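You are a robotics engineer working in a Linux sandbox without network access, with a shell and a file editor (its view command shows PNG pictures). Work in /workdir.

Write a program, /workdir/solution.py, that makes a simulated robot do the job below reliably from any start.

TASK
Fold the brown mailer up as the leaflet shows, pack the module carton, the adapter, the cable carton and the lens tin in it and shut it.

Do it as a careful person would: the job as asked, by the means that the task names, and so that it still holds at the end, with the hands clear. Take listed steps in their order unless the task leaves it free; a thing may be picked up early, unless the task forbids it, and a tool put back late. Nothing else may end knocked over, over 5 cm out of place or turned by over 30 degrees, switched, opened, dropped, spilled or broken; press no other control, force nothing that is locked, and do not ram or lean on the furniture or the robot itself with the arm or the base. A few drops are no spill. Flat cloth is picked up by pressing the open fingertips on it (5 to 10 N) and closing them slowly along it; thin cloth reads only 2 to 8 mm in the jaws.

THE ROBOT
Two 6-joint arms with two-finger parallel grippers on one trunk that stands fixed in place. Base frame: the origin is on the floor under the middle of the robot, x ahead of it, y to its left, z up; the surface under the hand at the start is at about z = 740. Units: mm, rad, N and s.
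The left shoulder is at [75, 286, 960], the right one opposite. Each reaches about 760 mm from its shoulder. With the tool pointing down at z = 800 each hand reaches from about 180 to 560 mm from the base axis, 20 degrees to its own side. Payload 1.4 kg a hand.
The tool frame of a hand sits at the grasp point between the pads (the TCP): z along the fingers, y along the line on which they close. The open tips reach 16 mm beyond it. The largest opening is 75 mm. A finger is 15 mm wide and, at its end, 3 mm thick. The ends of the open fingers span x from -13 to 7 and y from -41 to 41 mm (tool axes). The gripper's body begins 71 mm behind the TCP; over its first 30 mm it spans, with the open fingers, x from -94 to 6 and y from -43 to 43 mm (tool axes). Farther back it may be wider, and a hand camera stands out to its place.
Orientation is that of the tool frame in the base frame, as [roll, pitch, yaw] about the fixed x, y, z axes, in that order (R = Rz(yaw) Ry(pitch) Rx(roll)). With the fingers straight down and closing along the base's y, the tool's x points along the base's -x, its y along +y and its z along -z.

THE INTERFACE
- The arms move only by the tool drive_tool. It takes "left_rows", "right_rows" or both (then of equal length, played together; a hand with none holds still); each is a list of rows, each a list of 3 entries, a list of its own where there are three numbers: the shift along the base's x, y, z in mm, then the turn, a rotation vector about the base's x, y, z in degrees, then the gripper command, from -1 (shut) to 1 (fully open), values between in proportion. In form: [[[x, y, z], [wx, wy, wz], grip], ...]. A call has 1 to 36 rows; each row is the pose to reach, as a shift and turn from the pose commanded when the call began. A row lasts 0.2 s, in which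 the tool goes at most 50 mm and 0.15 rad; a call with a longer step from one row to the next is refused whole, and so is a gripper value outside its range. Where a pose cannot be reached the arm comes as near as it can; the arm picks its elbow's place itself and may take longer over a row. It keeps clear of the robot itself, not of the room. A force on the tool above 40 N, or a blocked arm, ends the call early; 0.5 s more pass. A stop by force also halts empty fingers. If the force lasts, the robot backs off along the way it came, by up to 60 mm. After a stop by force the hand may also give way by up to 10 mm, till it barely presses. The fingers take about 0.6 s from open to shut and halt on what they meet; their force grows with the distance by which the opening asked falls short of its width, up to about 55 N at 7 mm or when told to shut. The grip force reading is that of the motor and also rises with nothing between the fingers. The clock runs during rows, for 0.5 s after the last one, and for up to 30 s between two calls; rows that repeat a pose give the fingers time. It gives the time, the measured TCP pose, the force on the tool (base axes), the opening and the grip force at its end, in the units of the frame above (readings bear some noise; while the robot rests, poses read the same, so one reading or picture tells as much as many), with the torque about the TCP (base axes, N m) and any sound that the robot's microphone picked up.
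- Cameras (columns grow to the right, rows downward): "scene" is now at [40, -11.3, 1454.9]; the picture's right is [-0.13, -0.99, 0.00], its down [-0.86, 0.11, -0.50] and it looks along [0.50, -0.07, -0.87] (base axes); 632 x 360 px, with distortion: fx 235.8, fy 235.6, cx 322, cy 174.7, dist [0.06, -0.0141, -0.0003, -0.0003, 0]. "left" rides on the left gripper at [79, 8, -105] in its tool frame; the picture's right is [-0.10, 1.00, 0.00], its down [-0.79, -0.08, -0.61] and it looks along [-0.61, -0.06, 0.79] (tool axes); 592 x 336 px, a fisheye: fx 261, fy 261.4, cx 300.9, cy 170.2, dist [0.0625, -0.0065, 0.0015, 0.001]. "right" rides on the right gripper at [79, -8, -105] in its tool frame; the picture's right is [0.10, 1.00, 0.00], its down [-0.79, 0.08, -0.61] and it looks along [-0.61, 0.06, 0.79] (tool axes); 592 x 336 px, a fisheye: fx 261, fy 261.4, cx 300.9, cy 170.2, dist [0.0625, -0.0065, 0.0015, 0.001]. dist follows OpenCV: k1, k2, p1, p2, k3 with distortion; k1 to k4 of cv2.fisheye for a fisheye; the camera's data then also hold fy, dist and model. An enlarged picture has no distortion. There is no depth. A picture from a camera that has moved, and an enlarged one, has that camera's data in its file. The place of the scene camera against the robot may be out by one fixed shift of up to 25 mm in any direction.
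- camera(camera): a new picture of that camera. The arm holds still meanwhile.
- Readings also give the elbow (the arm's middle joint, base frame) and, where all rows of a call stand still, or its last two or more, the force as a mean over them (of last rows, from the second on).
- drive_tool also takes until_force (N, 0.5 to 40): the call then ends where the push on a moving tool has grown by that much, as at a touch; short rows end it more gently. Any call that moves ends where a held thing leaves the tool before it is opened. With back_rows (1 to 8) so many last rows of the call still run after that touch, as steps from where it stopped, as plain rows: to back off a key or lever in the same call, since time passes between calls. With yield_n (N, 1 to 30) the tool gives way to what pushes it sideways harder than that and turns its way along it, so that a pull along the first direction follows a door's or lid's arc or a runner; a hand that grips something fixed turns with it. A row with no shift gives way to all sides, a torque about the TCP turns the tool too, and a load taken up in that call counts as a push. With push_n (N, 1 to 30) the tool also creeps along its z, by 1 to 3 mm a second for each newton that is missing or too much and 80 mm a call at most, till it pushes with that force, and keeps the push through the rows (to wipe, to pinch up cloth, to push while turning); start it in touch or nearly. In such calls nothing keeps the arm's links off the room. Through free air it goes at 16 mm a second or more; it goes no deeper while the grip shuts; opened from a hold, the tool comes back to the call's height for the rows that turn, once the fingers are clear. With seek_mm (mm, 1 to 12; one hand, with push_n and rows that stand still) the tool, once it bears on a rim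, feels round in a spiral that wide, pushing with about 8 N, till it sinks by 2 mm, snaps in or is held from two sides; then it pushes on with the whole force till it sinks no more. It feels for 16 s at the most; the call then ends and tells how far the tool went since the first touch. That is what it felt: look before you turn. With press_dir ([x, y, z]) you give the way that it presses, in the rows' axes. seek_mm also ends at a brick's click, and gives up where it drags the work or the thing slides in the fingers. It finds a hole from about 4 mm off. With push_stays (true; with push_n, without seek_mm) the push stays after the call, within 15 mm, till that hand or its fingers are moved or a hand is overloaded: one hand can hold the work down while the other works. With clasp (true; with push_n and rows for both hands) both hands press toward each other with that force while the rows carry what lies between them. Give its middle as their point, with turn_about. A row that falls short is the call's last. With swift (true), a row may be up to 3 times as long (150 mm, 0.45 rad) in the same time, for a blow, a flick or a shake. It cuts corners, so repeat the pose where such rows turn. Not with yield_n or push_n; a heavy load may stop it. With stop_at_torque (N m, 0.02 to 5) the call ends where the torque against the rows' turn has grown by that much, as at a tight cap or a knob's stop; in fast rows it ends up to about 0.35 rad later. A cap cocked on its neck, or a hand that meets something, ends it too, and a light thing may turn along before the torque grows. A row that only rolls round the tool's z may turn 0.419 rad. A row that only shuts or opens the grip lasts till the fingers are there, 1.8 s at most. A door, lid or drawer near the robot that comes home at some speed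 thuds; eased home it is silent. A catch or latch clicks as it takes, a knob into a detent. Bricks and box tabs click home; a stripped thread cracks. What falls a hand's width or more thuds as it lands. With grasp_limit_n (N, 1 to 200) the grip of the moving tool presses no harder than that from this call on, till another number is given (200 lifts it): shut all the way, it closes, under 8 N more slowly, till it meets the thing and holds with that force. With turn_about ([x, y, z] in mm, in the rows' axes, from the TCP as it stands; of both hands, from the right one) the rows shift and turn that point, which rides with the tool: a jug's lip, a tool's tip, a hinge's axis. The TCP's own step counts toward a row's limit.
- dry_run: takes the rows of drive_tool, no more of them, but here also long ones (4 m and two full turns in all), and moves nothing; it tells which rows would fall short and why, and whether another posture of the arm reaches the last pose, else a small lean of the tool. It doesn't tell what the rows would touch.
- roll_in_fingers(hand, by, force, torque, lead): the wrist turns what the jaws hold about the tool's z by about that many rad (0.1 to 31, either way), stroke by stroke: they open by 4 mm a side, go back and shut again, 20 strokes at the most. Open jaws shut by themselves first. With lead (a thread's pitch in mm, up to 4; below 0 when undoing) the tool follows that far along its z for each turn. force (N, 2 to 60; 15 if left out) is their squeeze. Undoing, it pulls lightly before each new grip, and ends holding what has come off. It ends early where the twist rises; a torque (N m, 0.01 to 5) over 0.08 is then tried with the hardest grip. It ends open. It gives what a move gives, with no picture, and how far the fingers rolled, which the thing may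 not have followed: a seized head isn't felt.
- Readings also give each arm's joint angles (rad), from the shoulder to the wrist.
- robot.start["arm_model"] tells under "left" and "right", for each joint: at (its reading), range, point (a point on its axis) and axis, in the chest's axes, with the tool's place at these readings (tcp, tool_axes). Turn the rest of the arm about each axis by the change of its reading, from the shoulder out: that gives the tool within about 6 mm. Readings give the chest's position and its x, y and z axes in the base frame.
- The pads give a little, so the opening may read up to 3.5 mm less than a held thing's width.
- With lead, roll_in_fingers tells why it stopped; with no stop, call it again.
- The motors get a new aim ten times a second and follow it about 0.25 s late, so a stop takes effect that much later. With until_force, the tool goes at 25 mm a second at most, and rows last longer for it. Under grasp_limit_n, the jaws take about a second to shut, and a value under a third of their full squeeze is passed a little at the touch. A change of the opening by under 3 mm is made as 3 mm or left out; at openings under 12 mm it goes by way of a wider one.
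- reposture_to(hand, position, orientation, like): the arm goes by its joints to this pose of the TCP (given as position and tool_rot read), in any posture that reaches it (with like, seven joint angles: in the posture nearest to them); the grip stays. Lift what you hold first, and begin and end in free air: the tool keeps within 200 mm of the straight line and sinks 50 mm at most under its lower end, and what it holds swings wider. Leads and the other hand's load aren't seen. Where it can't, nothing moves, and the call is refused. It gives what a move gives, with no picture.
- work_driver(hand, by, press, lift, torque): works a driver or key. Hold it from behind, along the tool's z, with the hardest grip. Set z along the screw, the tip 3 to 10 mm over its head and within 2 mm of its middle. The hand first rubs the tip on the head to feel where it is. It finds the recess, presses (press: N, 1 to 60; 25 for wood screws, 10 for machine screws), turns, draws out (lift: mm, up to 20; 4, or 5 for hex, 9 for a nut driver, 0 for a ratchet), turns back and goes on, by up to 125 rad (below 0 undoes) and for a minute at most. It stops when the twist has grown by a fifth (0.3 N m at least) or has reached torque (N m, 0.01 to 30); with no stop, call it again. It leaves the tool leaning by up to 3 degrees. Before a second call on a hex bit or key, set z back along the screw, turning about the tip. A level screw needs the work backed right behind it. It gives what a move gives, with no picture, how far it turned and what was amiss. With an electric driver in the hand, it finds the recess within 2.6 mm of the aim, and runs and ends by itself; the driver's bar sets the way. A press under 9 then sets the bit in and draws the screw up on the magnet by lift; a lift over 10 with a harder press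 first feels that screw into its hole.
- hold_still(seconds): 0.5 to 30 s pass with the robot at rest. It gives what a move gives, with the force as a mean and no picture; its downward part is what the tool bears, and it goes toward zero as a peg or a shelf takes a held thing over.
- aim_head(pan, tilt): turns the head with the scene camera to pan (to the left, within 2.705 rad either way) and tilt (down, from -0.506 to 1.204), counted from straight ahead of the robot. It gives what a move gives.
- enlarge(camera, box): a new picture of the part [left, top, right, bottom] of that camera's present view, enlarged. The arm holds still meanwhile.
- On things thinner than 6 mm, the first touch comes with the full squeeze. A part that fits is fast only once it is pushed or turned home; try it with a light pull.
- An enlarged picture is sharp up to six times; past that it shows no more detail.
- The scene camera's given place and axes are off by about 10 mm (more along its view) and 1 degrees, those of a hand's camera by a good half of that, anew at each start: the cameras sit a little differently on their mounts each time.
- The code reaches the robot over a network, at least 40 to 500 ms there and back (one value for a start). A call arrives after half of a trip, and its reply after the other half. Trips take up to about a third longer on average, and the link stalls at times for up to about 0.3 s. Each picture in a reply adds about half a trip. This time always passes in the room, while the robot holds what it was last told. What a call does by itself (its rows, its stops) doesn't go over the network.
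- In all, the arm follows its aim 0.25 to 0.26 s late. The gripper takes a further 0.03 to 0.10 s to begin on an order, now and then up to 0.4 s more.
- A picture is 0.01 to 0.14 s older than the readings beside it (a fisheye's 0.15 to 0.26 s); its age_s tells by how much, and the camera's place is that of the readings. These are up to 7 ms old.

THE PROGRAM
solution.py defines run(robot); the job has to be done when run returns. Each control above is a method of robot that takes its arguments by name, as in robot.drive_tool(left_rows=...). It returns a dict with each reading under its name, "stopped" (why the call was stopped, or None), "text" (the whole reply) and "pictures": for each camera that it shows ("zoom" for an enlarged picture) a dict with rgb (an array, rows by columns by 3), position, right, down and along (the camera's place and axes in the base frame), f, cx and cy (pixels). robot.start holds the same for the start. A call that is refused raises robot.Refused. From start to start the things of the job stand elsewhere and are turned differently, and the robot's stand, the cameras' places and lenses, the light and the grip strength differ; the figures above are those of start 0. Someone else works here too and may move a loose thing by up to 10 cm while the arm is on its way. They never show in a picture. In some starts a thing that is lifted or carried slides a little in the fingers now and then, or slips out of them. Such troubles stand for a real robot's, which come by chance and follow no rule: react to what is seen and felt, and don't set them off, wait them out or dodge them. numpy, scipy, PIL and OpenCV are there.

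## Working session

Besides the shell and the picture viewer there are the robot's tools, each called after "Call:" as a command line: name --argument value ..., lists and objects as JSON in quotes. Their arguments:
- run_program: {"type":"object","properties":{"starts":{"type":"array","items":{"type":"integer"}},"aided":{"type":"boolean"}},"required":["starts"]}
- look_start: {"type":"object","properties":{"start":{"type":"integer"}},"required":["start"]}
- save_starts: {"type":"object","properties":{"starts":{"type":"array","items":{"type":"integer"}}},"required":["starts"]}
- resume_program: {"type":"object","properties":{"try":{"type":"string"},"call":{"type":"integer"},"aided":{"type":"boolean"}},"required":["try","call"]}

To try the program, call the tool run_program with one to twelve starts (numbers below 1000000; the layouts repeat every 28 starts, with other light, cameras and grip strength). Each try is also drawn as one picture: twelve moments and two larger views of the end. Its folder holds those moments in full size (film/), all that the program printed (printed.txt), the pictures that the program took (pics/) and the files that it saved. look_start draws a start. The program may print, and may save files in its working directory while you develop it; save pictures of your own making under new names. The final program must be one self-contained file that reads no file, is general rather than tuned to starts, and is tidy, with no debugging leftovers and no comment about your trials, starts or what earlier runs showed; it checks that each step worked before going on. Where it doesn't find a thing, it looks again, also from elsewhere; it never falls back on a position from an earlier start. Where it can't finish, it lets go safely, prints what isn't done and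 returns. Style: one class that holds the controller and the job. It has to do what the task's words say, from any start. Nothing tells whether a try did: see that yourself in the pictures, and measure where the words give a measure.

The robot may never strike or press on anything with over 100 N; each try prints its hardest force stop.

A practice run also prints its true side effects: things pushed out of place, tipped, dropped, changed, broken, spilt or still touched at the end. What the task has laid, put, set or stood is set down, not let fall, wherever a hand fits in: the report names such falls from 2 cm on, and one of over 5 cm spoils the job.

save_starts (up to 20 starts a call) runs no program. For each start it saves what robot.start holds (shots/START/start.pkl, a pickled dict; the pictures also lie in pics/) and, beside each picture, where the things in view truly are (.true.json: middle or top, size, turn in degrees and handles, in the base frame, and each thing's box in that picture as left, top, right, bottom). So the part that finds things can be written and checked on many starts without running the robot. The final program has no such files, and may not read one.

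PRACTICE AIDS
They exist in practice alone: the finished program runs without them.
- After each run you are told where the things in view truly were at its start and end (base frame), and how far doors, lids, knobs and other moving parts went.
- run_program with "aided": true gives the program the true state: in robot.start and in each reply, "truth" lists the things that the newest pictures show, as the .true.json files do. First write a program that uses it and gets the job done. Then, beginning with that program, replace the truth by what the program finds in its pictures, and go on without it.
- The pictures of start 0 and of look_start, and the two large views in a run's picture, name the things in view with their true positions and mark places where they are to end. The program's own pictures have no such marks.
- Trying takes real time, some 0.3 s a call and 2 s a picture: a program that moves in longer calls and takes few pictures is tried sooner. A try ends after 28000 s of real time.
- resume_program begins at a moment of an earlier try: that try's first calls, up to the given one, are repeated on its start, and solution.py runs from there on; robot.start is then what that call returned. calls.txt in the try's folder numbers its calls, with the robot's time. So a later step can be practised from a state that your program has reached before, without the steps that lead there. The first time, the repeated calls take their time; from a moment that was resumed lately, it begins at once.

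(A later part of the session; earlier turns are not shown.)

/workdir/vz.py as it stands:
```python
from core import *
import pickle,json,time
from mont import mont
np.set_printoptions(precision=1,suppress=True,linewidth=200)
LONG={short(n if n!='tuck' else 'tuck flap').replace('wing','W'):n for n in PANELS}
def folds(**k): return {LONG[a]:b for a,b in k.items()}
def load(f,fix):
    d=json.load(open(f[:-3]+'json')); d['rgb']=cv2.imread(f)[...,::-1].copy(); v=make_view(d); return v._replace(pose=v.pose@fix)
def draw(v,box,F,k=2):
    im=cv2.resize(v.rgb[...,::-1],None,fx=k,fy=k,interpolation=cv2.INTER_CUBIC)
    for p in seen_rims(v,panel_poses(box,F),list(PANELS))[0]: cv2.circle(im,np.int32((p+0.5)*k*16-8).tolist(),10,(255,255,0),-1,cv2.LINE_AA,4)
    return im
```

```bash
cd /workdir && cat ld.py xfull.py; cat build.py; cat src/dev.py; ls runs/096_start126 runs/095_start126
```

```text
from vz import *
import glob
def state(run,start,mark):
    n,d=pickle.load(open(f'runs/{run:03d}_start{start}/mark_{mark}.pkl','rb'))
    p=Packer.__new__(Packer); p.__dict__.update(d)
    class R: n=0; known={}; fresh={}; truth=[]
    p.robot=R()
    p.arms={h:Arm(*a) for h,a in p.arms.items()}; p.true={h:Arm(*a) for h,a in p.true.items()}; p.scene=View(*p.scene); revive(p)
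    return p
def pics(run,start):
    """call number -> picture file"""
    L=pickle.load(open(f'runs/{run:03d}_start{start}/log.pkl','rb'))
    calls=[n for n,name,k,r in L if name in('camera','enlarge')]
    fs=[f for f in sorted(glob.glob(f'runs/{run:03d}_start{start}/pics/*.png'),key=lambda f:int(f.split('/')[-1].split('_')[0])) if not f.split('/')[-1].startswith('000')]
    return L,calls,fs
COL=np.array([(60,160,60),(60,100,150),(255,255,255),(255,80,0),(0,230,230),(0,255,0),(0,0,255),(0,0,0),(200,0,200)],np.uint8)
def experiment(p):
    p.do_job(); p.wait(10); p.snap(); p.tell('end', [])
"""build.py EXPERIMENT [RUN:START:MARK ...]: dev solution.py (and core.py for offline use)"""
import sys,glob,base64,zlib,pickle
src=''.join(open(f).read() for f in sorted(glob.glob('/workdir/src/[a-z]*_*.py')))+open('/workdir/src/dev.py').read()
open('/workdir/core.py','w').write(src+'\nSTATE=None\n')
if len(sys.argv)>1:
    st={}
    for a in sys.argv[2:]:
        r,ss,mark=a.split(':')
        for s in ss.split(','):
            d=f'/workdir/runs/{int(r):03d}_start{s}'; raw=open(f'{d}/mark_{mark}.pkl','rb').read()
            n,m=pickle.loads(raw)
            st[tuple(m['reading']['left_joint angles'])+(m['reading']['clock'],)]=base64.b64encode(zlib.compress(raw)).decode(); print('resume',d[14:],'call',n)
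    open('/workdir/solution.py','w').write(src+'\n\n'+open(sys.argv[1]).read()+f'\nSTATE={st!r}\n')
    def note(self, *a):
        print(f"[{self.robot.n}]", *[np.round(x, 2).tolist() if isinstance(x, (np.ndarray, float, np.floating)) else x for x in a])

    def mark(self, name):
        import pickle
        if os.path.exists(f'mark_{name}.pkl') and name in self.__dict__.setdefault('marked', set()): return
        self.__dict__.setdefault('marked', set()).add(name)
        d = {k: v for k, v in self.__dict__.items() if k != 'robot'}
        d['reading'] = {k: v for k, v in d['reading'].items() if k != 'pictures'}
        d['arms'] = {h: tuple(a) for h, a in d['arms'].items()}; d['true'] = {h: tuple(a) for h, a in d['true'].items()}
        d['things'] = {k: tuple(b) for k, b in d['things'].items()}
        d['scene'] = tuple(d['scene']._replace(rgb=np.uint8(d['scene'].rgb * 0)))
        pickle.dump((self.robot.n, d), open(f'mark_{name}.pkl', 'wb'))
        print('MARK', name, 'call', self.robot.n, 'clock', self.reading.get('clock'))

    def state(self, **k):
        pass

    def tell(self, label='', hands=HANDS, pic=False):
        if pic: self.snap()
        shown = self.__dict__.setdefault('shown', {})
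        s = ' '.join(f"{k}={v:.0f}" for k, v in sorted(self.robot.fresh.items()) if abs(v - shown.get(k, 0)) > 1.4 or (not hands and abs(v) > 1.4))
        shown.update({k: v for k, v in self.robot.fresh.items() if f'{k}=' in s})
        m = [x for x in self.robot.truth or [] if x['name'] == 'brown mailer']
        b = f" box{[int(c) for c in m[0]['centre']]} {m[0]['yaw']:.0f} t{m[0]['tilt']}" if m else ''
        if b != shown.get('box'): s += b; shown['box'] = b
        for h in hands:
            B = invert(self.box)
            s += f" | {h[0]} at{np.round(carry(B, self.actual(h)[:3, 3])).astype(int).tolist()} err{np.round(B[:3,:3] @ (self.actual(h)[:3, 3] - self.goal(h)[:3, 3])).astype(int).tolist()} F{np.round(B[:3,:3] @ self.reading[h + '_force']).astype(int).tolist()}"
        print(f"[{self.robot.n}] {label}: {s}".replace(', ', ','))

    def snap(self):
        return self.zoom(carry(self.box, [(-230, -130, 0), (230, -130, 0), (-150, 200, 60), (150, 200, 60)]))


import builtins, os
def print(*a, **k):
    if __name__ == 'core': return builtins.print(*a)
    with open('notes.txt', 'a') as f: builtins.print(*a, file=f)


class Proxy:
    def __init__(self, robot, n=0):
        self._r, self.n, self.start, self.Refused, self.truth, self.log = robot, n, robot.start, robot.Refused, robot.start.get('truth'), []
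        self.known, self.fresh = {}, {}
    def __getattr__(self, name):
        f = getattr(self._r, name)
        def call(**k):
            self.n += 1
            r = f(**k)
            self.truth = r.get('truth', self.truth)
            if 'truth' in r:
                self.fresh = {short(x['name']): x['now'] for x in r['truth'] if 'now' in x}; self.known.update(self.fresh)
            self.log.append((self.n, name, k, {a: b for a, b in r.items() if a != 'pictures'}))
            if r.get('stopped') and 'left the tool' not in str(r['stopped']): print(f'[{self.n}] STOP', str(r['stopped'])[:90])
            for line in r['text'].split('\n'):
                if any(w in line.lower() for w in ('sound', 'click', 'thud', 'heard', 'crack', 'leant')): print(f'[{self.n}] SOUND', line)
            return r
        return call


def run(robot):
    import pickle, base64, zlib, traceback, time
    t0 = time.time()
    if STATE:
        key = min(STATE, key=lambda k: abs(k[-1] - robot.start['clock']) + 30 * np.abs(np.subtract(k[:-1], robot.start.get('left_joint angles', k[:-1]))).sum()) if 'clock' in robot.start else None
        if key is None:
            key = min(STATE, key=lambda k: pick(STATE[k], robot.start))
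        n, d = pickle.loads(zlib.decompress(base64.b64decode(STATE[key])))
        p = Packer.__new__(Packer); p.__dict__.update(d); p.robot = Proxy(robot, n)
        p.arms = {h: Arm(*a) for h, a in p.arms.items()}; p.true = {h: Arm(*a) for h, a in p.true.items()}; p.scene = View(*p.scene); revive(p)
    else:
        p = Packer(Proxy(robot))
    try:
        experiment(p)
    except Exception:
        print(traceback.format_exc()); builtins.print(p.robot.n, ' '.join(x.name for x in traceback.extract_tb(__import__('sys').exc_info()[2])[2:]), traceback.format_exc().splitlines()[-1][:200])
    pickle.dump(p.robot.log, open('log.pkl', 'wb'))
    builtins.print('real time', round(time.time() - t0), 'cpu', round(time.process_time()))


def mkst(p):
    def st(R, at, push=None, off=(0, 0, 0), **k):
        B = p.box
        if push is not None: k['push'] = B[:3, :3] @ np.array(push, float)
        return dict(pose=B @ pose(R, np.array(at, float) - R @ np.array(off, float)), **k)
    return st

def ang(p, name):
    return p.robot.fresh.get(name, float('nan'))

def short(name):
    name = name.replace('brown mailer ', '')
    for a, b in [('left ', 'l'), ('right ', 'r'), ('lid wing', 'W'), ('wing', 'W'), ('wall top', 'T'), ('outer wall', 'O'), ('inner wall', 'I'), ('front ear', 'fe'), ('back ear', 'be'), ('front wall', 'F'), ('back wall', 'B'), ('tuck flap', 'K'), ('tuck', 'K'), ('lid', 'L')]:
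        name = name.replace(a, b)
    return name

LONG = {short(n): n for n in PANELS}
def folds(**k): return {LONG[a]: b for a, b in k.items()}

def revive(p):
    for k, v in dict(gains=dict.fromkeys(HANDS + ('scene',), np.ones(3, np.float32)), adrift=set(HANDS), head=(0, 1.0), bias={h: np.zeros(6) for h in HANDS}, clicked=False, locked=set(), owed={}, things={}, packed=[], clutter=None, bare=None, edge=None, wall=-485.0).items(): p.__dict__.setdefault(k, v)
    if p.edge is not None: p.__dict__.setdefault('home', pose(rot_z(-90), (max(395, p.edge + 144) if p.edge < 275 else p.edge + 88, 0, 741.5)))
    p.folds = {**dict.fromkeys(PANELS, 0), **p.folds}
    p.things = {k: Body(*b) for k, b in p.things.items()}

def pick(raw, start):
    import pickle, base64, zlib
    n, d = pickle.loads(zlib.decompress(base64.b64decode(raw)))
    cam = list(start['pictures'].values())[0]
    return np.abs(np.subtract(cam['position'], View(*d['scene']).pose[:3, 3])).sum()
runs/095_start126:
calls.txt
film
film.png
pics
printed.txt
solution.py

runs/096_start126:
calls.txt
film
film.png
log.pkl
mark_caged_left.pkl
mark_caged_right.pkl
mark_folding_the_left_ears.pkl
mark_folding_the_left_wing.pkl
mark_folding_the_right_ears.pkl
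mark_folding_the_right_wing.pkl
mark_packing_the_adapter.pkl
mark_packing_the_cable_carton.pkl
mark_packing_the_lens_tin.pkl
mark_packing_the_module_carton.pkl
mark_raising_the_back_wall.pkl
mark_raising_the_front_wall.pkl
mark_ready.pkl
mark_rolling_the_left_wall.pkl
mark_rolling_the_right_wall.pkl
mark_shutting_the_lid.pkl
notes.txt
pics
printed.txt
solution.py
```

```bash
cd /workdir && cat src/c_fold.py
```

```text
    # ------------------------------------------------------------ working on the mailer

    def at(self, rotation, point, part=(0, 0, 0), push=None, **more):
        """A station in the mailer's frame that brings a part of the hand to a point."""
        if push is not None:
            more["push"] = self.box[:3, :3] @ push
        return dict(pose=self.box @ pose(rotation, np.subtract(point, rotation @ part)), **more)

    def on_arc(self, rotation, crease, degrees, radius, part=(0, 0, 0), inward=0, onward=0, **more):
        """A station on a panel's outer face, pushing toward the crease and on round it."""
        along, normal = swung(crease, degrees)
        return self.at(rotation, crease.origin + radius * along - CARD / 2 * normal, part,
                       onward * normal - inward * along, **more)

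    def where(self, hand, part=(0, 0, 0)):
        return carry(invert(self.box) @ self.actual(hand), part)

    def fold_felt(self, hand, crease, part=(0, 0, 0)):
        """How far a panel is folded whose outer face the hand bears on."""
        arm = self.where(hand, part) - crease.origin
        out, up = arm @ crease.out, arm @ crease.up
        return (np.degrees(np.arctan2(up, out) + CARD / 2 / np.hypot(up, out)) + 90) % 360 - 90

    def go(self, hand, speed, *stations):
        self.move(speed=speed, **{hand: stations})

    def come(self, hand, first, *more):
        """Brings a free hand to a station over all that is in the way, and then through further ones."""
        way = self.route(hand, first["pose"], self.heights())
        self.go(hand, 35, *[{**first, **station, "rows": 1} for station in way], *more)

    def wait(self, seconds):
        self.reading = self.robot.hold_still(seconds=seconds)

    def hold(self, hand, rotation, point, force=14, top=0.0):
        """Presses the card to the table, or a thing of that height to the card."""
        point = np.array([*point, 3.5 + top])
        self.go(hand, 30, self.at(rotation, point + 45 * UP, grip=-1), self.at(rotation, point + 10 * UP))
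        self.go(hand, 6, self.at(rotation, point), dict(push=-force * UP))
        if abs(self.where(hand)[2] - top) > 9:
            raise Trouble(f"the {hand} hand does not rest on the mailer")

    def hold_floor(self, hand):
        s, rotation = SIDE[hand], tilt(hand, 20, 27)
        self.come(hand, self.at(rotation, (s * 70, -30, 120), grip=-1), self.at(rotation, (s * 22, -5, 70)))
        self.hold(hand, rotation, (s * 22, -5))

    def hold_wall(self, hand):
        """Sets the slightly open fingers astride a side wall and presses it down. Gives the station to leave by."""
        s, rotation, grip = SIDE[hand], tilt(hand, 55, 3), grip_for(11)
        upper = pad_tip(rotation, grip, UP)
        away = self.at(rotation, (s * 150, -15, 105), grip=grip)
        self.come(hand, away, self.at(rotation, (s * 106, -8, 64), upper))
        self.settle(hand, 2)
        self.go(hand, 4, self.at(rotation, (s * 92, -8, 64), upper))
        self.go(hand, 4, self.at(rotation, (s * 92, -8, 59), upper, (0, 0, -3)))
        self.go(hand, 6, dict(push=self.box[:3, :3] @ (-2 * s, 0, -14)))
        if self.where(hand, upper)[2] < 50:
            raise Trouble(f"the {hand} hand has missed the wall")
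        return away

    def hold_load(self, hand):
        """Presses on a packed thing in the front row. Gives the station to leave by."""
        body, rotation = self.things["adapter" if hand == "left" else "lens tin"], tilt(hand, 9, 26)
        u, v, _ = carry(invert(self.box), body.place[:3, 3]) + (0, 6, 0)
        away = self.at(rotation, (u, -50, 125), grip=-1)
        self.come(hand, away)
        self.hold(hand, rotation, (u, min(v, -18)), top=body.size[2])
        return away

    def let_go(self, hand, height=75):
        self.go(hand, 10, dict(push=(0, 0, 0)), dict(pose=raised(self.goal(hand), height)))

    def step_aside(self, hand):
        self.go(hand, 30, self.at(tilt(hand, 30, 15), (SIDE[hand] * 190, -20, 110), push=(0, 0, 0)))

    def pinch(self, hand, *stations):
        self.go(hand, 8, *stations, dict(rows=2))
        if not 0.8 < self.reading[hand + "_finger_gap"] < 7:
            raise Trouble(f"the {hand} hand has missed the card")

    def lift_edge(self, hand, rotation, part, crease, radius, force, lifting):
        """Sets a finger on the table beside a flat panel, pushes it against the panel's edge
        and lifts that by friction, through the given stations."""
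        def reach():
            arm = self.where(hand, part) - crease.origin
            return np.hypot(arm @ crease.out, arm @ crease.up)

        out = np.array(crease.out, float)
        edge = crease.origin + radius * out - UP
        for more in (0, 1, -1):
            beside = edge + 11 * out
            self.go(hand, 30, self.at(rotation, beside + 45 * UP, part, (0, 0, 0)),
                    self.at(rotation, beside + 10 * UP, part))
            self.settle(hand, 2.5)
            self.go(hand, 4, self.at(rotation, beside, part, -(3 + more) * UP),
                    self.at(rotation, edge, part, -2 * out - 2.5 * UP),
                    self.at(rotation, edge, part, -(force + more) * out - 1.5 * UP))
            before = reach()
            self.tell('edge', [hand])
            self.go(hand, 6, *lifting)
            self.tell(f'lifted {radius:.0f} {before:.1f} {reach():.1f}', [])
            if reach() > min(before, radius) - 8:
                return
        raise Trouble(f"the card slips off the {hand} hand")

    def press_fold(self, hand, crease, degrees, part=(0, 0, 0)):
        """Bears on a panel until it is folded that far, and gives the crease time to set."""
        normal = self.box[:3, :3] @ swung(crease, degrees)[1]
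        for _ in range(5):
            short = degrees - self.fold_felt(hand, crease, part)
            if short < 3 or self.push[hand] @ normal > 12:
                break
            self.go(hand, 3, dict(push=self.push[hand] + normal * min(0.16 * short, 2.5)))
        self.wait(6)
        self.tell(f'pressed {self.fold_felt(hand, crease, part):.0f} {self.push[hand] @ normal:.1f}', [])

    # ------------------------------------------------------------ the front and back walls

    def crease_front_wall(self):
        """Tips the floor up about the back crease, takes the front wall by its faces and keeps
        it upright while the floor comes down again. Ends with the fingers astride the wall."""
        hinge, facing = Crease(np.array([68, 56.5, 0]), (0, -1, 0), UP), (1, 0, 0)
        holding, rotation, grip = lean(40, -100, (-1, 0, 0)), lean(7, 0, facing), grip_for(66)
        part = pad_tip(rotation, grip, (0, -1, 0))
        self.come("left", self.at(holding, (-60, 80, 90), grip=-1))
        self.hold("left", holding, (-50, 90), 18)
        self.come("right", self.at(rotation, (68, -130, 70), part, grip=grip))

        def tipped(degrees, radius, inward, onward):
            leaning = lean(np.interp(degrees, (24, 47, 70, 90), (7, 20, 20, 0)), 0, facing)
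            opening = grip_for(np.interp(degrees, (35, 60), (66, 38)))
            return self.on_arc(leaning, hinge, degrees, radius, pad_tip(leaning, opening, (0, -1, 0)),
                               inward, onward, grip=opening)

        def astride(floor, wall, **more):
            point = hinge.origin + 113 * swung(hinge, floor)[0] + 33 * swung(hinge, wall)[0]
            return self.at(lean(90 - wall, 0, facing), point, **more)

        self.lift_edge("right", rotation, part, hinge, 170.3, 6,
                       [tipped(3, 170, 6, 0.5), tipped(12, 170, 6, 1), tipped(24, 169, 5.5, 1.5)])
        self.go("right", 9, tipped(35, 168, 4, 1.5), tipped(47, 166, 2.5, 1.2))
        self.tell('47', [])
        self.go("right", 9, tipped(60, 160, 0.8, 1.2), tipped(78, 146, 0.5, 1.2))
        self.tell('up', ['right'])
        self.folds["back wall"] = 35
        self.pinch("right", astride(77, 81, grip=-1, rows=5))
        self.wait(3)
        self.go("right", 10, astride(55, 70, push=(0, 0, 0)))
        self.let_go("left", 25)
        self.go("left", 30, self.at(lean(40, -90, (-1, 0, 0)), (-205, 88, 60)))
        self.go("right", 10, astride(30, 76, push=-UP), astride(12, 83))
        self.go("right", 8, astride(0, 90, push=-3 * UP))
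        self.folds["front wall"] = 45
        self.tell('upright', ['right'])

    def raise_front_wall(self):
        front, holding = Crease(np.array([68, -56.5, 0]), (0, -1, 0), UP), lean(38, -85)
        rotation = lean(10, 0, (1, 0, 0))
        part = pad_tip(rotation, 0, (0, -1, 0))
        fresh = self.folds["front wall"] < 35
        if fresh:
            self.crease_front_wall()
            self.go("left", 30, self.at(holding, (-205, 12, 85)))
        else:
            self.come("left", self.at(holding, (-205, 12, 85), grip=-1))
        self.go("left", 30, self.at(holding, (-60, 12, 80)))
        self.hold("left", holding, (-50, 12))
        if fresh:
            self.go("right", 8, self.on_arc(rotation, front, 88, 36, part, 0, 1, grip=0, rows=4))
        else:
            start = self.folds["front wall"]
            self.come("right", self.at(rotation, (68, -70 - 57 * np.cos(np.radians(start)), 85), part, grip=0))
            self.go("right", 8, self.at(rotation, (68, -70 - 57 * np.cos(np.radians(start)), 32), part),
                    self.on_arc(rotation, front, max(start, 75), 45, part, 0, 1.5))
        self.go("right", 5, *[self.on_arc(rotation, front, degrees, 44, part, 0, force)
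                              for degrees, force in [(90, 2.5), (105, 3), (125, 4), (150, 5)]])
        self.press_fold("right", front, 152, part)
        self.go("right", 8, *[self.on_arc(rotation, front, degrees, radius, part)
                              for degrees, radius in [(125, 46), (100, 48), (70, 55), (65, 85)]])
        self.folds["front wall"] = 85
        self.let_go("left")

    def raise_back_wall(self):
        """Hooks a finger under the lid, which stands off the table by now, and swings it over."""
        def hooked(degrees, radius, u, slope, bearing, force=0.0):
            return self.on_arc(lean(slope, bearing), Crease(np.array([u, 56.5, 0]), (0, 1, 0), UP),
                               degrees, radius, onward=force)

        self.come("left", self.at(lean(45, -80), (-125, -15, 75), grip=-1))
        self.hold("left", lean(45, -80), (-125, -15))
        start = self.folds["back wall"]
        swing = [(25, 190, 56, 58, 62), (42, 188, 56, 58, 68, 0.3), (60, 184, 56, 58, 78, 0.7),
                 (85, 182, 56, 55, 90, 1.2), (108, 175, 50, 45, 90, 1.5)]
        swing = swing[max(0, sum(station[0] < start - 6 for station in swing) - 1):]
        degrees, radius, _, slope, bearing = swing[0][:5]
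        self.come("right", dict(hooked(degrees + 5, radius, 185, slope, bearing), grip=-1))
        self.go("right", 12, hooked(degrees, radius, 110, slope, bearing), hooked(*swing[0][:5]))
        self.tell('hook', ['right'])
        self.go("right", 10, *[hooked(*station) for station in swing[1:]])
        self.go("right", 10, hooked(118, 110, 20, 35, 90, 2.5), hooked(135, 100, 10, 35, 90, 3),
                hooked(146, 75, 10, 35, 90, 4.5), hooked(150, 46, 10, 35, 90, 7))
        self.press_fold("right", Crease(np.array([10, 56.5, 0]), (0, 1, 0), UP), 150)
        self.go("right", 10, hooked(125, 50, 10, 35, 90), hooked(100, 60, 20, 35, 90), hooked(70, 70, 40, 35, 90),
                self.at(lean(35, 80), (190, 100, 70)))
        self.folds["back wall"] = 85
        self.let_go("left")

    # ------------------------------------------------------------ the ears

    def fold_ears(self, hand):
        s, back, front = SIDE[hand], f"{hand} back ear", f"{hand} front ear"
        self.hold_floor(OTHER[hand])

        def behind(ear, degrees, radius, off, rotation, force):
            along, normal = swung(ear, degrees)
            return self.at(rotation, ear.origin + radius * along - off * normal, push=force * normal)

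        if self.folds[back] < 68:
            ear = Crease(np.array([s * 95, 56.5, 11]), (s, 0, 0), (0, -1, 0))
            self.come(hand, self.at(tilt(hand, 48, 5), (s * 190, 80, 70), grip=-1),
                      self.at(tilt(hand, 48, 0), (s * 175, 92, 25)), self.at(tilt(hand, 48, 0), (s * 136, 90, 12)))
            self.go(hand, 9, *[behind(ear, degrees, radius, off, tilt(hand, *angles), force)
                               for degrees, radius, off, angles, force in [
                (-10, 41, 6.5, (48, 0, 0), 0.8), (20, 41, 6.5, (48, 0, 0), 0.8), (55, 40, 5.5, (46, 12, 0), 0.8),
                (90, 39, 4.5, (45, 28, 0), 0.8), (120, 39, 5.5, (35, 38, 20), 0.8), (143, 39, 6.5, (25, 42, 20), 1.5),
                (154, 39, 6.5, (22, 42, 20), 1.5)]])
            self.wait(3)
            self.go(hand, 15, self.at(tilt(hand, 30, 35, 10), (s * 72, 2, 25), push=(0, 0, 0)),
                    self.at(tilt(hand, 30, 30, 10), (s * 85, -10, 75)))
            self.folds[back] = 82
            self.tell('back ear', [])
        if self.folds[front] < 68:
            ear = Crease(np.array([s * 95, -56.5, 11]), (s, 0, 0), (0, 1, 0))
            self.come(hand, self.at(tilt(hand, 40, 20, 90), (s * 140, -88, 80), grip=-1),
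                      self.at(tilt(hand, 44, 20, 90), (s * 136, -86, 12)))
            self.go(hand, 9, *[behind(ear, degrees, radius, off, tilt(hand, 45, ahead, 90), 0.8)
                               for degrees, radius, off, ahead in [
                (-10, 41, 4.5, 20), (20, 41, 4.5, 20), (55, 40, 5.5, 15), (90, 39, 5.5, 8), (120, 39, 5.5, 2),
                (150, 39, 5.5, 0)]])
            self.wait(3)
            self.go(hand, 12, self.at(tilt(hand, 35, 5, 90), (s * 70, -14, 35), push=(0, 0, 0)),
                    self.at(tilt(hand, 35, 10, 90), (s * 85, -14, 85)))
            self.folds[front] = 82
            self.tell('front ear', [])
        self.step_aside(hand)
        self.let_go(OTHER[hand])

    def square_walls(self, hand):
        """Pushes the front and back walls upright; the ears, standing on the floor, keep them so."""
        s, rotation = SIDE[hand], tilt(hand, 25, 10, 90)
        self.come(hand, self.at(rotation, (s * 75, -88, 85), grip=-1), self.at(rotation, (s * 70, -82, 42)))
        self.go(hand, 6, self.at(rotation, (s * 70, -60, 42), push=(0, 1.5, 0)))
        self.go(hand, 12, self.at(rotation, (s * 70, -80, 42), push=(0, 0, 0)), self.at(rotation, (s * 100, -80, 90)))
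        rotation = lean(40, s * 90)
        self.go(hand, 30, self.at(tilt(hand, 35, 10, 30), (s * 190, 0, 80)), self.at(rotation, (s * 180, 100, 45)),
                self.at(rotation, (s * 80, 95, 42)))
        self.go(hand, 6, self.at(rotation, (s * 70, 66, 42), push=(0, -1.5, 0)))
        self.go(hand, 12, self.at(rotation, (s * 80, 92, 42), push=(0, 0, 0)))
        self.go(hand, 30, self.at(rotation, (s * 190, 95, 50)))
        self.tell('squared', [])

    # ------------------------------------------------------------ the rolled side walls

    def crease_inner_wall(self, hand):
        """Pushes on the inner wall's edge and swings it up about the wall's top."""
        s, radius = SIDE[hand], 64.5
        out, plumb = np.array([s, 0, 0]), tilt(hand, -1, -2, -2)
        crease = Crease(np.array([s * 156.2, -30, 0]), out, UP)

        def on_edge(degrees, share=1.0):
            along, normal = swung(crease, degrees)
            push = 1.8 * min(1, 0.15 + degrees / 45) * normal - np.interp(degrees, (20, 50), (7, 5.5)) * along
            point = crease.origin + radius * along + 3 * np.cos(np.radians(min(degrees, 90))) * out
            return self.at(tilt(hand, -1, -2, np.interp(degrees, (50, 100), (-2, -62))), point, push=share * push)

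        self.come(hand, self.at(plumb, (s * 240, -30, 75), grip=-1))
        self.lift_edge(hand, plumb, (0, 0, 0), crease, radius + 3, 8, list(map(on_edge, (12, 25, 38, 50))))
        self.go(hand, 7, *map(on_edge, (63, 76, 89, 102, 115, 128)))
        self.wait(3)
        self.go(hand, 10, on_edge(110, 0.8), on_edge(93, 0.6), on_edge(75, 0.3))
        self.go(hand, 12, self.at(plumb, crease.origin + (radius + 25) * swung(crease, 75)[0], push=(0, 0, 0)))
        self.folds[f"{hand} wall top"], self.folds[f"{hand} inner wall"] = 68, 0
        self.tell('creased', [])

    def crease_outer_wall(self, hand):
        """Takes the raised inner wall by its faces and lifts the outer wall with it."""
        s = SIDE[hand]
        crease = Crease(np.array([s * 98.2, -26, 0]), (s, 0, 0), UP)
        outer = self.folds[f"{hand} outer wall"]
        inner = outer + self.folds[f"{hand} wall top"] + self.folds[f"{hand} inner wall"]

        def on_wall(outer, inner, distance, ahead=20, **more):
            point = crease.origin + 58 * swung(crease, outer)[0] + distance * swung(crease, inner)[0]
            return self.at(tilt(hand, 90 - inner, ahead), point, **more)

        self.go(hand, 12, on_wall(outer, inner, 80, 18, grip=0.2), on_wall(outer, inner, 38, 18))
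        self.pinch(hand, dict(grip=-1, rows=4))
        self.go(hand, 8, *[on_wall(outer, inner, 38, push=1.5 * swung(crease, outer)[1])
                           for outer, inner in [(15, 78), (40, 88), (72, 98)]])
        self.wait(2)
        self.go(hand, 12, on_wall(45, 95, 40, push=(0, 0, 0)), dict(grip=0.3, rows=3),
                self.at(tilt(hand, 10, 20), (s * 140, -26, 122)))
        self.folds[f"{hand} outer wall"] = 38
        self.tell('carried', [])

    def astride_wall(self, hand, u, w, inward, gap, across=0.0, down=0.0):
        s, rotation, grip = SIDE[hand], tilt(hand, inward, 18), grip_for(gap)
        return self.at(rotation, (s * u, -26, w), pad_tip(rotation, grip, (s, 0, 0)), (-s * across, 0, -down),
                       grip=grip, rows=3)

    def cage_wall(self, hand):
        """One finger pushes the outer wall up while the other rolls the inner wall down."""
        self.go(hand, 20, self.astride_wall(hand, 215, 95, 35, 48), self.astride_wall(hand, 200, 38, 44, 48))
        for station in [(160, 36, 44, 48, 0.7, 0), (125, 39, 44, 48, 1.2, 0), (102, 47, 40, 48, 1.4, 0),
                        (101.5, 35, 30, 48, 1.2, 1), (101, 26, 12, 40, 1, 1.5), (101, 14, 3, 38, 0.5, 2.5),
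                        (101, 5, -2, 36, 0, 3), (101, 4, -3, 27, 0, 1.5), (101, 4, -3, 19, 0, 1)]:
            self.go(hand, 6, self.astride_wall(hand, *station), dict(rows=1))
        self.tell('caged', [hand])
        self.mark('caged_' + hand)

    def lock_wall(self, hand):
        """Squeezes the inner wall's foot over its slots till the tabs click in."""
        s = SIDE[hand]
        self.go(hand, 6, self.astride_wall(hand, 102, 4, -6, 13, 0, 1), dict(rows=1))
        self.tell(f'cage {self.reading[hand + "_finger_gap"]} {self.reading[hand + "_gripper_force"]}', [hand])
        self.move(speed=6, squeeze=16, **{hand: [self.astride_wall(hand, 100.5, 2.5, -9, 8, 0, 4), dict(rows=4)]})
        self.tell(f'squeeze {self.reading[hand + "_finger_gap"]} {self.reading[hand + "_gripper_force"]}', [hand])
        leaving = [self.astride_wall(hand, 106, 6, -2, 23), self.astride_wall(hand, 106, 80, 0, 23)]
        self.move(speed=12, squeeze=200, **{hand: [dict(grip=grip_for(23), rows=3), *leaving]})
        rotation = tilt(hand, 5, 15)
        self.go(hand, 12, self.at(rotation, (s * 93, -10, 80), grip=-1))
        self.go(hand, 5, self.at(rotation, (s * 93, -10, 60)), dict(push=-10 * UP))
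        self.tell('seat', [hand])
        self.let_go(hand, 45)
        for name in ("outer wall", "wall top", "inner wall", "front ear", "back ear"):
            self.folds[f"{hand} {name}"] = 90

    def roll_wall(self, hand):
        self.hold_floor(OTHER[hand])
        outer = self.folds[f"{hand} outer wall"]
        inner = self.folds[f"{hand} wall top"] + self.folds[f"{hand} inner wall"]
        if not self.locked:
            self.square_walls(hand)
        if outer < 25 and inner < 45:
            self.crease_inner_wall(hand)
        else:
            self.come(hand, self.at(tilt(hand, 22, 18), (SIDE[hand] * 190, -26, 130), grip=0.2))
        if outer < 25:
            self.crease_outer_wall(hand)
        self.cage_wall(hand)
        self.lock_wall(hand)
        self.step_aside(hand)
        self.let_go(OTHER[hand])

    def inspect_side(self, hand):
        """A side wall is locked if its tabs were heard to click and it stays upright."""
        loose = dict.fromkeys([f"{hand} outer wall", f"{hand} wall top", f"{hand} inner wall"], (0, 100))
        if self.clicked:
            self.folds.update(dict.fromkeys([*loose, *STANDING], 89))
        self.inspect(loose if self.locked or self.clicked else {**loose, **STANDING})
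        if self.clicked and self.folded(80, f"{hand} outer wall"):
            self.locked.add(hand)
        self.clicked = False

    # ------------------------------------------------------------ the lid

    def fold_wing(self, hand):
        """Hooks the wing's edge with the side of a finger, whose tip then lays the wing on the lid."""
        def behind(degrees, radius, up_finger, angles, force):
            rotation, hinge = tilt(hand, *angles), 56 - 55 * np.sin(np.radians(self.folds["lid"]))
            crease = Crease(np.array([s * 87.3, hinge, 112 + 0.5 * up_finger]), (s, 0, 0), (0, -1, 0))
            part = tip_corner(rotation, swung(crease, degrees)[1]) * (1, 1 + up_finger / 22, 1) - up_finger * UP
            return self.on_arc(rotation, crease, degrees, radius, part, 0, force)

        s, holder = SIDE[hand], OTHER[hand]
        away = self.hold_wall(holder) if self.folded(45, f"{holder} wing") else self.hold_load(holder)
        self.come(hand, self.at(tilt(hand, 50, 15), (s * 200, 30, 120), grip=-1),
                  self.at(tilt(hand, 55, 15), (s * 165, 85, 114)))
        self.go(hand, 12, behind(-22, 52, 22, (55, 15, 0), 0))
        self.go(hand, 7, *[behind(*station) for station in [
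            (0, 48, 22, (55, 18, 0), 1.5), (20, 48, 22, (55, 30, 5), 2.5), (45, 48, 19, (50, 45, 20), 2.5),
            (68, 48, 15, (47, 54, 40), 2.5), (95, 36, 0, (47, 54, 40), 2.5), (125, 37, 0, (47, 54, 40), 2.5),
            (150, 38, 0, (47, 54, 40), 2.5), (172, 38, 0, (45, 58, 50), 3.5), (180, 38, 0, (45, 58, 50), 4.5)]])
        self.wait(3)
        self.go(hand, 12, self.at(tilt(hand, 40, 45, 30), (s * 64, 0, 108), push=(0, 0, 0)),
                self.at(tilt(hand, 40, 30, 10), (s * 110, -25, 115)))
        self.folds[f"{hand} wing"] = 95
        self.step_aside(hand)
        self.let_go(holder, 50)
        self.go(holder, 25, away)

    def fold_tuck(self):
        """Takes the tuck flap by its faces and bends it forward."""
        def on_tuck(ahead, lid, tuck, distance, **more):
            return self.at(tilt("right", 0, ahead, 90), on_lid(lid, tuck, distance)[0] + (28, 0, 0), **more)

        lid, tuck = self.folds["lid"], self.folds["tuck"]
        self.come("right", self.at(tilt("right", 10, 45, 60), (60, -30, 200), grip=0.8),
                  on_tuck(30 + tuck, lid, tuck, 64))
        self.go("right", 12, on_tuck(25 + tuck, lid, tuck, 14))
        self.pinch("right", on_tuck(25 + tuck, 0, 25 + tuck, 12, grip=-1, rows=5))
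        self.go("right", 10, on_tuck(55, -3, 58, 12), on_tuck(85, -6, 91, 12))
        self.wait(3)
        self.go("right", 10, on_tuck(50, 4, 46, 12))
        self.go("right", 12, dict(grip=-0.3, rows=3), on_tuck(50, 4, 46, 70))
        self.folds.update(lid=7, tuck=43)
        self.go("right", 30, self.at(tilt("right", 10, 45, 60), (140, -60, 200)))

    def on_lid_top(self, lid, slope, gap, back=0.0, down=0.0):
        """A station with the right hand's far finger on the lid and its near one before the tuck flap."""
        rotation, grip = tilt("right", 0, slope, 90), grip_for(gap)
        return self.at(rotation, on_lid(lid, 0, -46, 1.5)[0] + (10, 0, 0), pad_tip(rotation, grip, (0, 1, 0)),
                       (0, back, -down), grip=grip, rows=4)

    def lid_felt(self):
        far = pad_tip(tilt("right", 0, 0, 90), self.grip["right"], (0, 1, 0))
        return self.fold_felt("right", Crease(np.array([0, 57.5, 58.2]), UP, (0, -1, 0)), far)

    def swing_lid(self):
        """The near finger keeps the tuck flap bent in while the far one brings the lid down,
        till the flap is behind the front wall."""
        def on_tuck(lid, tuck, distance, slope, gap, onward=0.0, along_push=0.0, outside=1.5):
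            point, along, normal = on_lid(lid, tuck, distance, outside)
            rotation, grip = tilt("right", 0, slope, 90), grip_for(gap)
            part = pad_tip(rotation, grip, (0, -1, 0)) * (1 + 3 / gap * (lid + tuck < 90 + slope))
            return self.at(rotation, point + (10, 0, 0), part, onward * normal + along_push * along, grip=grip)

        def bear(degrees, slope, gap, back, down):
            borne = np.clip((degrees - lid - 8) / 28, 0, 1)
            self.go("right", 5, self.on_lid_top(degrees, slope, gap, back + 1.5 * (1 - borne), down * borne))

        lid, tuck = self.folds["lid"], self.folds["tuck"]
        slope = np.interp(lid, (7, 40), (25, 15))
        self.come("right", on_tuck(lid, tuck, 60, slope + 5, 66, outside=45))
        self.go("right", 15, on_tuck(lid, tuck, 41, slope, 66, outside=12))
        self.settle("right", 1.5)
        self.go("right", 7, on_tuck(lid, tuck, 41, slope, 66, 0.3))
        for station in [(12, 65, 41, 22, 66, 1.8, -0.3), (25, 80, 41, 20, 66, 2.6, -0.3), (40, 88, 41, 15, 62, 2.7)]:
            if station[0] > lid or station[0] == 40:
                self.go("right", 7, on_tuck(max(min(lid, 48), station[0]), *station[1:]))
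        self.tell('near', ['right'])
        for station in [(48, 7, 53, 2, 1.5), (55, 14, 50, 1.5, 2.5), (62, 21, 47, 1.5, 3.5), (68, 21, 47, 1.2, 4.5)]:
            bear(*station)
            if self.lid_felt() < station[0] - 14:
                raise Trouble("the lid catches")
            self.settle("right", 2.5)
            self.tell(f'both {self.lid_felt():.0f}', ['right'])
        for force in (5, 6.5, 8):
            if self.lid_felt() < 69:
                bear(72, 17, 47, 0.8, force)
        self.tell(f'entered {self.lid_felt():.0f}', ['right'])
        if self.lid_felt() < 67:
            raise Trouble("the lid catches")

    def press_lid(self):
        """Lifts the near finger over the front wall and presses the lid home with the far one."""
        self.go("right", 5, self.on_lid_top(73, 3, 52, 0, 5))
        self.tell(f'raised {self.lid_felt():.0f}', ['right'])
        self.go("right", 5, self.on_lid_top(80, -4, 56, -0.5, 6), self.on_lid_top(90, -8, 56, 0, 9))
        self.wait(5)
        self.tell(f'pressed {self.lid_felt():.0f}', ['right'])
        self.folds.update(lid=min(90, self.lid_felt()), tuck=90)
        self.let_go("right", 60)

    def inspect_lid(self):
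        """From above a half open lid looks like a shut one, so a hand looks from the side as well."""
        self.inspect({"lid": (-20, 95), "tuck": (0, 110)})
        if not self.folded(30, "lid"):
            return self.inspect_wings()
        self.come("right", self.at(tilt("right", 42, 10), (250, -45, 130), grip=1), dict(rows=2))
        self.folds.update(lid_from_aside(self.look("right"), self.box, self.folds))
        self.note('side view', self.folds["lid"], self.folds["tuck"])
        self.park()

    def inspect_wings(self):
        self.inspect({"lid": (-20, 35), "left wing": (0, 125), "right wing": (0, 125)})

    def fold_wings(self):
        for hand in HANDS * 2:
            self.attempt(f"folding the {hand} wing", lambda: self.fold_wing(hand), self.inspect_wings,
                         lambda: self.folded(89, f"{hand} wing"))

    def shut_lid(self):
        self.fold_wings()
        self.hold_wall("left")
        if not self.folded(30, "tuck"):
            self.fold_tuck()
            self.inspect({"lid": (-20, 40), "tuck": (0, 90)})
        if not self.folded(30, "tuck"):
            raise Trouble("the tuck flap has sprung back")
        if self.folded(60, "lid") and self.folded(80, "tuck"):
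            self.come("right", self.on_lid_top(40, 3, 52))
        else:
            self.swing_lid()
        self.press_lid()
        self.let_go("left", 40)
```

```bash
cd /workdir && cat lg.py tx.py; python3 tx.py 85 29 354 355 356 | cut -c1-400; grep -n "STOP" runs/0[89]*/notes.txt | cut -c1-200 | tail -30
```

```text
import pickle,sys,glob,numpy as np
np.set_printoptions(precision=1,suppress=True,linewidth=200)
def load(r,s): return {n:(name,k,rep) for n,name,k,rep in pickle.load(open(f'/workdir/runs/{int(r):03d}_start{s}/log.pkl','rb'))}
if __name__=='__main__':
    L=load(*sys.argv[1:3])
    for n in range(int(sys.argv[3]),int(sys.argv[4])+1):
        name,k,r=L[n]
        print(n,name[:5],{a[0]:len(b) for a,b in k.items() if 'rows' in a},*[f"| {h[0]} {np.array(r[h+'_position'])} F{np.array(r[h+'_force'])} g{r[h+'_finger_gap']}" for h in('left','right') if h+'_position' in r])
import sys
from lg import load
L=load(*sys.argv[1:3])
for n in map(int,sys.argv[3:]):
    name,k,r=L[n]; print(n,name,{a:len(b) for a,b in k.items() if 'rows' in a},[l[:420] for l in r['text'].split('\n') if not l.startswith(('left_','right_','chest','head','clock','picture')) and 'joints allow' not in l][:3])
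354 hold_still {} []
355 drive_tool {'left_rows': 10} ['stops so far: 1, the hardest at 40 N', 'stopped in row 4 (right hand): the force on the tool passed its limit at 40 N (the readings are from after the stop); the commanded pose is now the measured one']
356 drive_tool {'left_rows': 4} ['stops so far: 1, the hardest at 40 N']
runs/081_start16/notes.txt:30:[384] STOP stopped in row 3 (left hand): the force on the tool passed its limit at 40 N (the readings
runs/085_start28/notes.txt:140:[453] STOP stopped in row 6 (left hand): the force on the tool passed its limit at 40 N (the readings
runs/085_start29/notes.txt:108:[355] STOP stopped in row 4 (right hand): the force on the tool passed its limit at 40 N (the reading
runs/085_start40/notes.txt:106:[340] STOP stopped in row 6 (left hand): the force on the tool passed its limit at 40 N (the readings
runs/085_start40/notes.txt:108:[342] STOP stopped in row 5 (left hand): the force on the tool passed its limit at 40 N (the readings
runs/085_start40/notes.txt:117:[355] STOP stopped in row 7 (left hand): the force on the tool passed its limit at 40 N (the readings
runs/085_start40/notes.txt:119:[356] STOP stopped in row 3 (left hand): the force on the tool passed its limit at 40 N (the readings
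runs/085_start40/notes.txt:128:[369] STOP stopped in row 7 (left hand): the force on the tool passed its limit at 40 N (the readings
runs/085_start40/notes.txt:130:[370] STOP stopped in row 4 (left hand): the force on the tool passed its limit at 40 N (the readings
runs/085_start40/notes.txt:139:[383] STOP stopped in row 7 (left hand): the force on the tool passed its limit at 40 N (the readings
runs/085_start40/notes.txt:141:[385] STOP stopped in row 7 (left hand): the force on the tool passed its limit at 40 N (the readings
runs/085_start40/notes.txt:164:[426] STOP stopped in row 7 (left hand): the force on the tool passed its limit at 40 N (the readings
runs/085_start40/notes.txt:166:[428] STOP stopped in row 4 (left hand): the force on the tool passed its limit at 40 N (the readings
runs/085_start41/notes.txt:171:[511] STOP stopped in row 6 (left hand): the force on the tool passed its limit at 40 N (the readings
runs/085_start49/notes.txt:128:[401] STOP stopped in row 6 (left hand): the force on the tool passed its limit at 40 N (the readings
runs/086_start49/notes.txt:39:[404] STOP stopped in row 6 (left hand): the force on the tool passed its limit at 40 N (the readings
```

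```bash
cd /workdir && sed -n 250,262p runs/095_start119/calls.txt | cut -c1-250; cat runs/095_start119/printed.txt
```

```text
250 476.8 s drive_tool
251 478.7 s drive_tool
252 482.7 s drive_tool
253 483.7 s drive_tool
254 485.9 s drive_tool
255 487.8 s drive_tool
256 489.2 s drive_tool
257 492.0 s drive_tool
258 495.8 s drive_tool
259 496.6 s reposture_to
260 497.4 s reposture_to
261 497.4 s camera
262 497.5 s enlarge
rolling the right wall: a move was cut short: stopped in row 4 (left hand): the force on the tool passed its limit at 40 N (the readings are from after the stop); the commanded pose is now the measured one
The mailer is folded, packed and shut.
```

```bash
cd /workdir && python3 lg.py 85 29 346 357; sed -n 100,112p runs/085_start29/notes.txt | cut -c1-200; sed -n 232,252p runs/095_start119/calls.txt | tr '\n' ';'
```

```text
346 drive {'l': 12} | l [396.8 202.3 806.9] F[ 0.2  3.9 -0.1] g0.0 | r [405.5 -26.2 756. ] F[ 0.4 -0.4 14.4] g0.0
347 drive {'l': 21} | l [393.5 140.1 795.8] F[-0.9  2.5  1.6] g0.0 | r [405.5 -26.1 756. ] F[-0.7 -0.2 15.8] g0.0
348 hold_ {} | l [393.4 140.1 795.7] F[-0.8  1.1  2.5] g0.0 | r [405.5 -26.1 756. ] F[-0.6 -0.1 14.7] g0.0
349 drive {'l': 10} | l [398.4 178.7 816.8] F[-3.6 -0.2  0.2] g0.0 | r [405.5 -26.1 756. ] F[-0.2 -0.6 15.7] g0.0
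350 drive {'l': 5} | l [397.9 185.  842.8] F[ 0.5  0.3 -0.7] g0.0 | r [405.5 -26.1 756. ] F[-0.6 -0.2 16.1] g0.0
351 drive {'l': 9} | l [395.3 180.8 784.2] F[ 0.3 -0.2  1.4] g44.6 | r [405.5 -26.1 756. ] F[ 0.1 -0.6 15.8] g0.0
352 drive {'l': 6} | l [395.4 178.5 783.9] F[-2.  -0.1  1.4] g2.0 | r [405.5 -26.1 756. ] F[-0.1 -0.3 14.4] g0.0
353 drive {'l': 12} | l [394.8 119.  845. ] F[-2.2  4.4 -2.8] g2.0 | r [405.3 -26.  756.2] F[ 0.3  0.3 14.9] g0.0
354 hold_ {} | l [394.7 118.7 845.1] F[ 0.3  3.2 -2.2] g2.0 | r [405.3 -26.  756.1] F[-0.1 -0.2 14.9] g0.0
355 drive {'l': 10} | l [394.7 139.8 835.4] F[-1.3  1.5  0. ] g16.2 | r [409.5 -22.  760.6] F[ 0.  -0.3  0.7] g0.0
356 drive {'l': 4} | l [395.  139.9 835.6] F[-0.4  0.3  0.3] g49.2 | r [408.8 -22.5 760.2] F[ 0.7 -0.2  1.3] g0.0
357 drive {'l': 7} | l [396.1 141.7 910.9] F[-3.6  2.  -2.9] g49.2 | r [408.7 -22.6 760.1] F[-0.6 -1.3  1.5] g0.0
[336] squared: B=87 F=84 lfe=84 rbe=90 rfe=84
[339] edge:  | l at[-220,-31,-2] err[3,0,-1] F[-10,-2,2]
[340] lifted 68 64.3 51.0: B=87 F=84 lbe=88 lfe=84 rbe=90 rfe=84
[342] edge:  | l at[-220,-30,-1] err[4,0,0] F[-7,6,2]
[343] lifted 68 63.4 49.5: B=87 F=84 lbe=88 lfe=84 rbe=90 rfe=84
[345] edge:  | l at[-221,-30,-1] err[2,0,0] F[-6,1,1]
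[346] lifted 68 65.1 63.5: B=87 F=84 lI=16 lT=36 lfe=84 rbe=90 rfe=84
[350] creased: B=87 F=84 lI=4 lT=64 lfe=84 rbe=90 rfe=84
[355] STOP stopped in row 4 (right hand): the force on the tool passed its limit at 40 N (the reading
rolling the left wall: a move was cut short: stopped in row 4 (right hand): the force on the tool passed its limit at 40 N (the readings are from after the stop); the commanded pose is now the measure
[362] inspect 978  [429.41, -3.64] -91.31 lO=23/33 lT=69/55 lI=1/2 F=80/83 B=88/86
[372] squared: B=87 F=84 lI=1 lT=51 lbe=88 rbe=90 rfe=84 box[425,3,741] -91 t0
[378] carried: B=87 F=83 lI=2 lO=38 lT=50 lfe=84 rbe=90 rfe=84
232 441.8 s drive_tool;233 443.3 s drive_tool;234 445.7 s drive_tool;235 447.7 s drive_tool;236 450.6 s drive_tool;237 453.2 s hold_still;238 456.4 s drive_tool;239 458.3 s drive_tool;240 460.5 s drive_tool;241 462.7 s drive_tool;242 464.4 s drive_tool;243 465.8 s drive_tool;244 467.6 s drive_tool;245 469.5 s drive_tool;246 470.8 s drive_tool;247 472.2 s drive_tool;248 473.6 s drive_tool;249 475.6 s drive_tool;250 476.8 s drive_tool;251 478.7 s drive_tool;252 482.7 s drive_tool;
```

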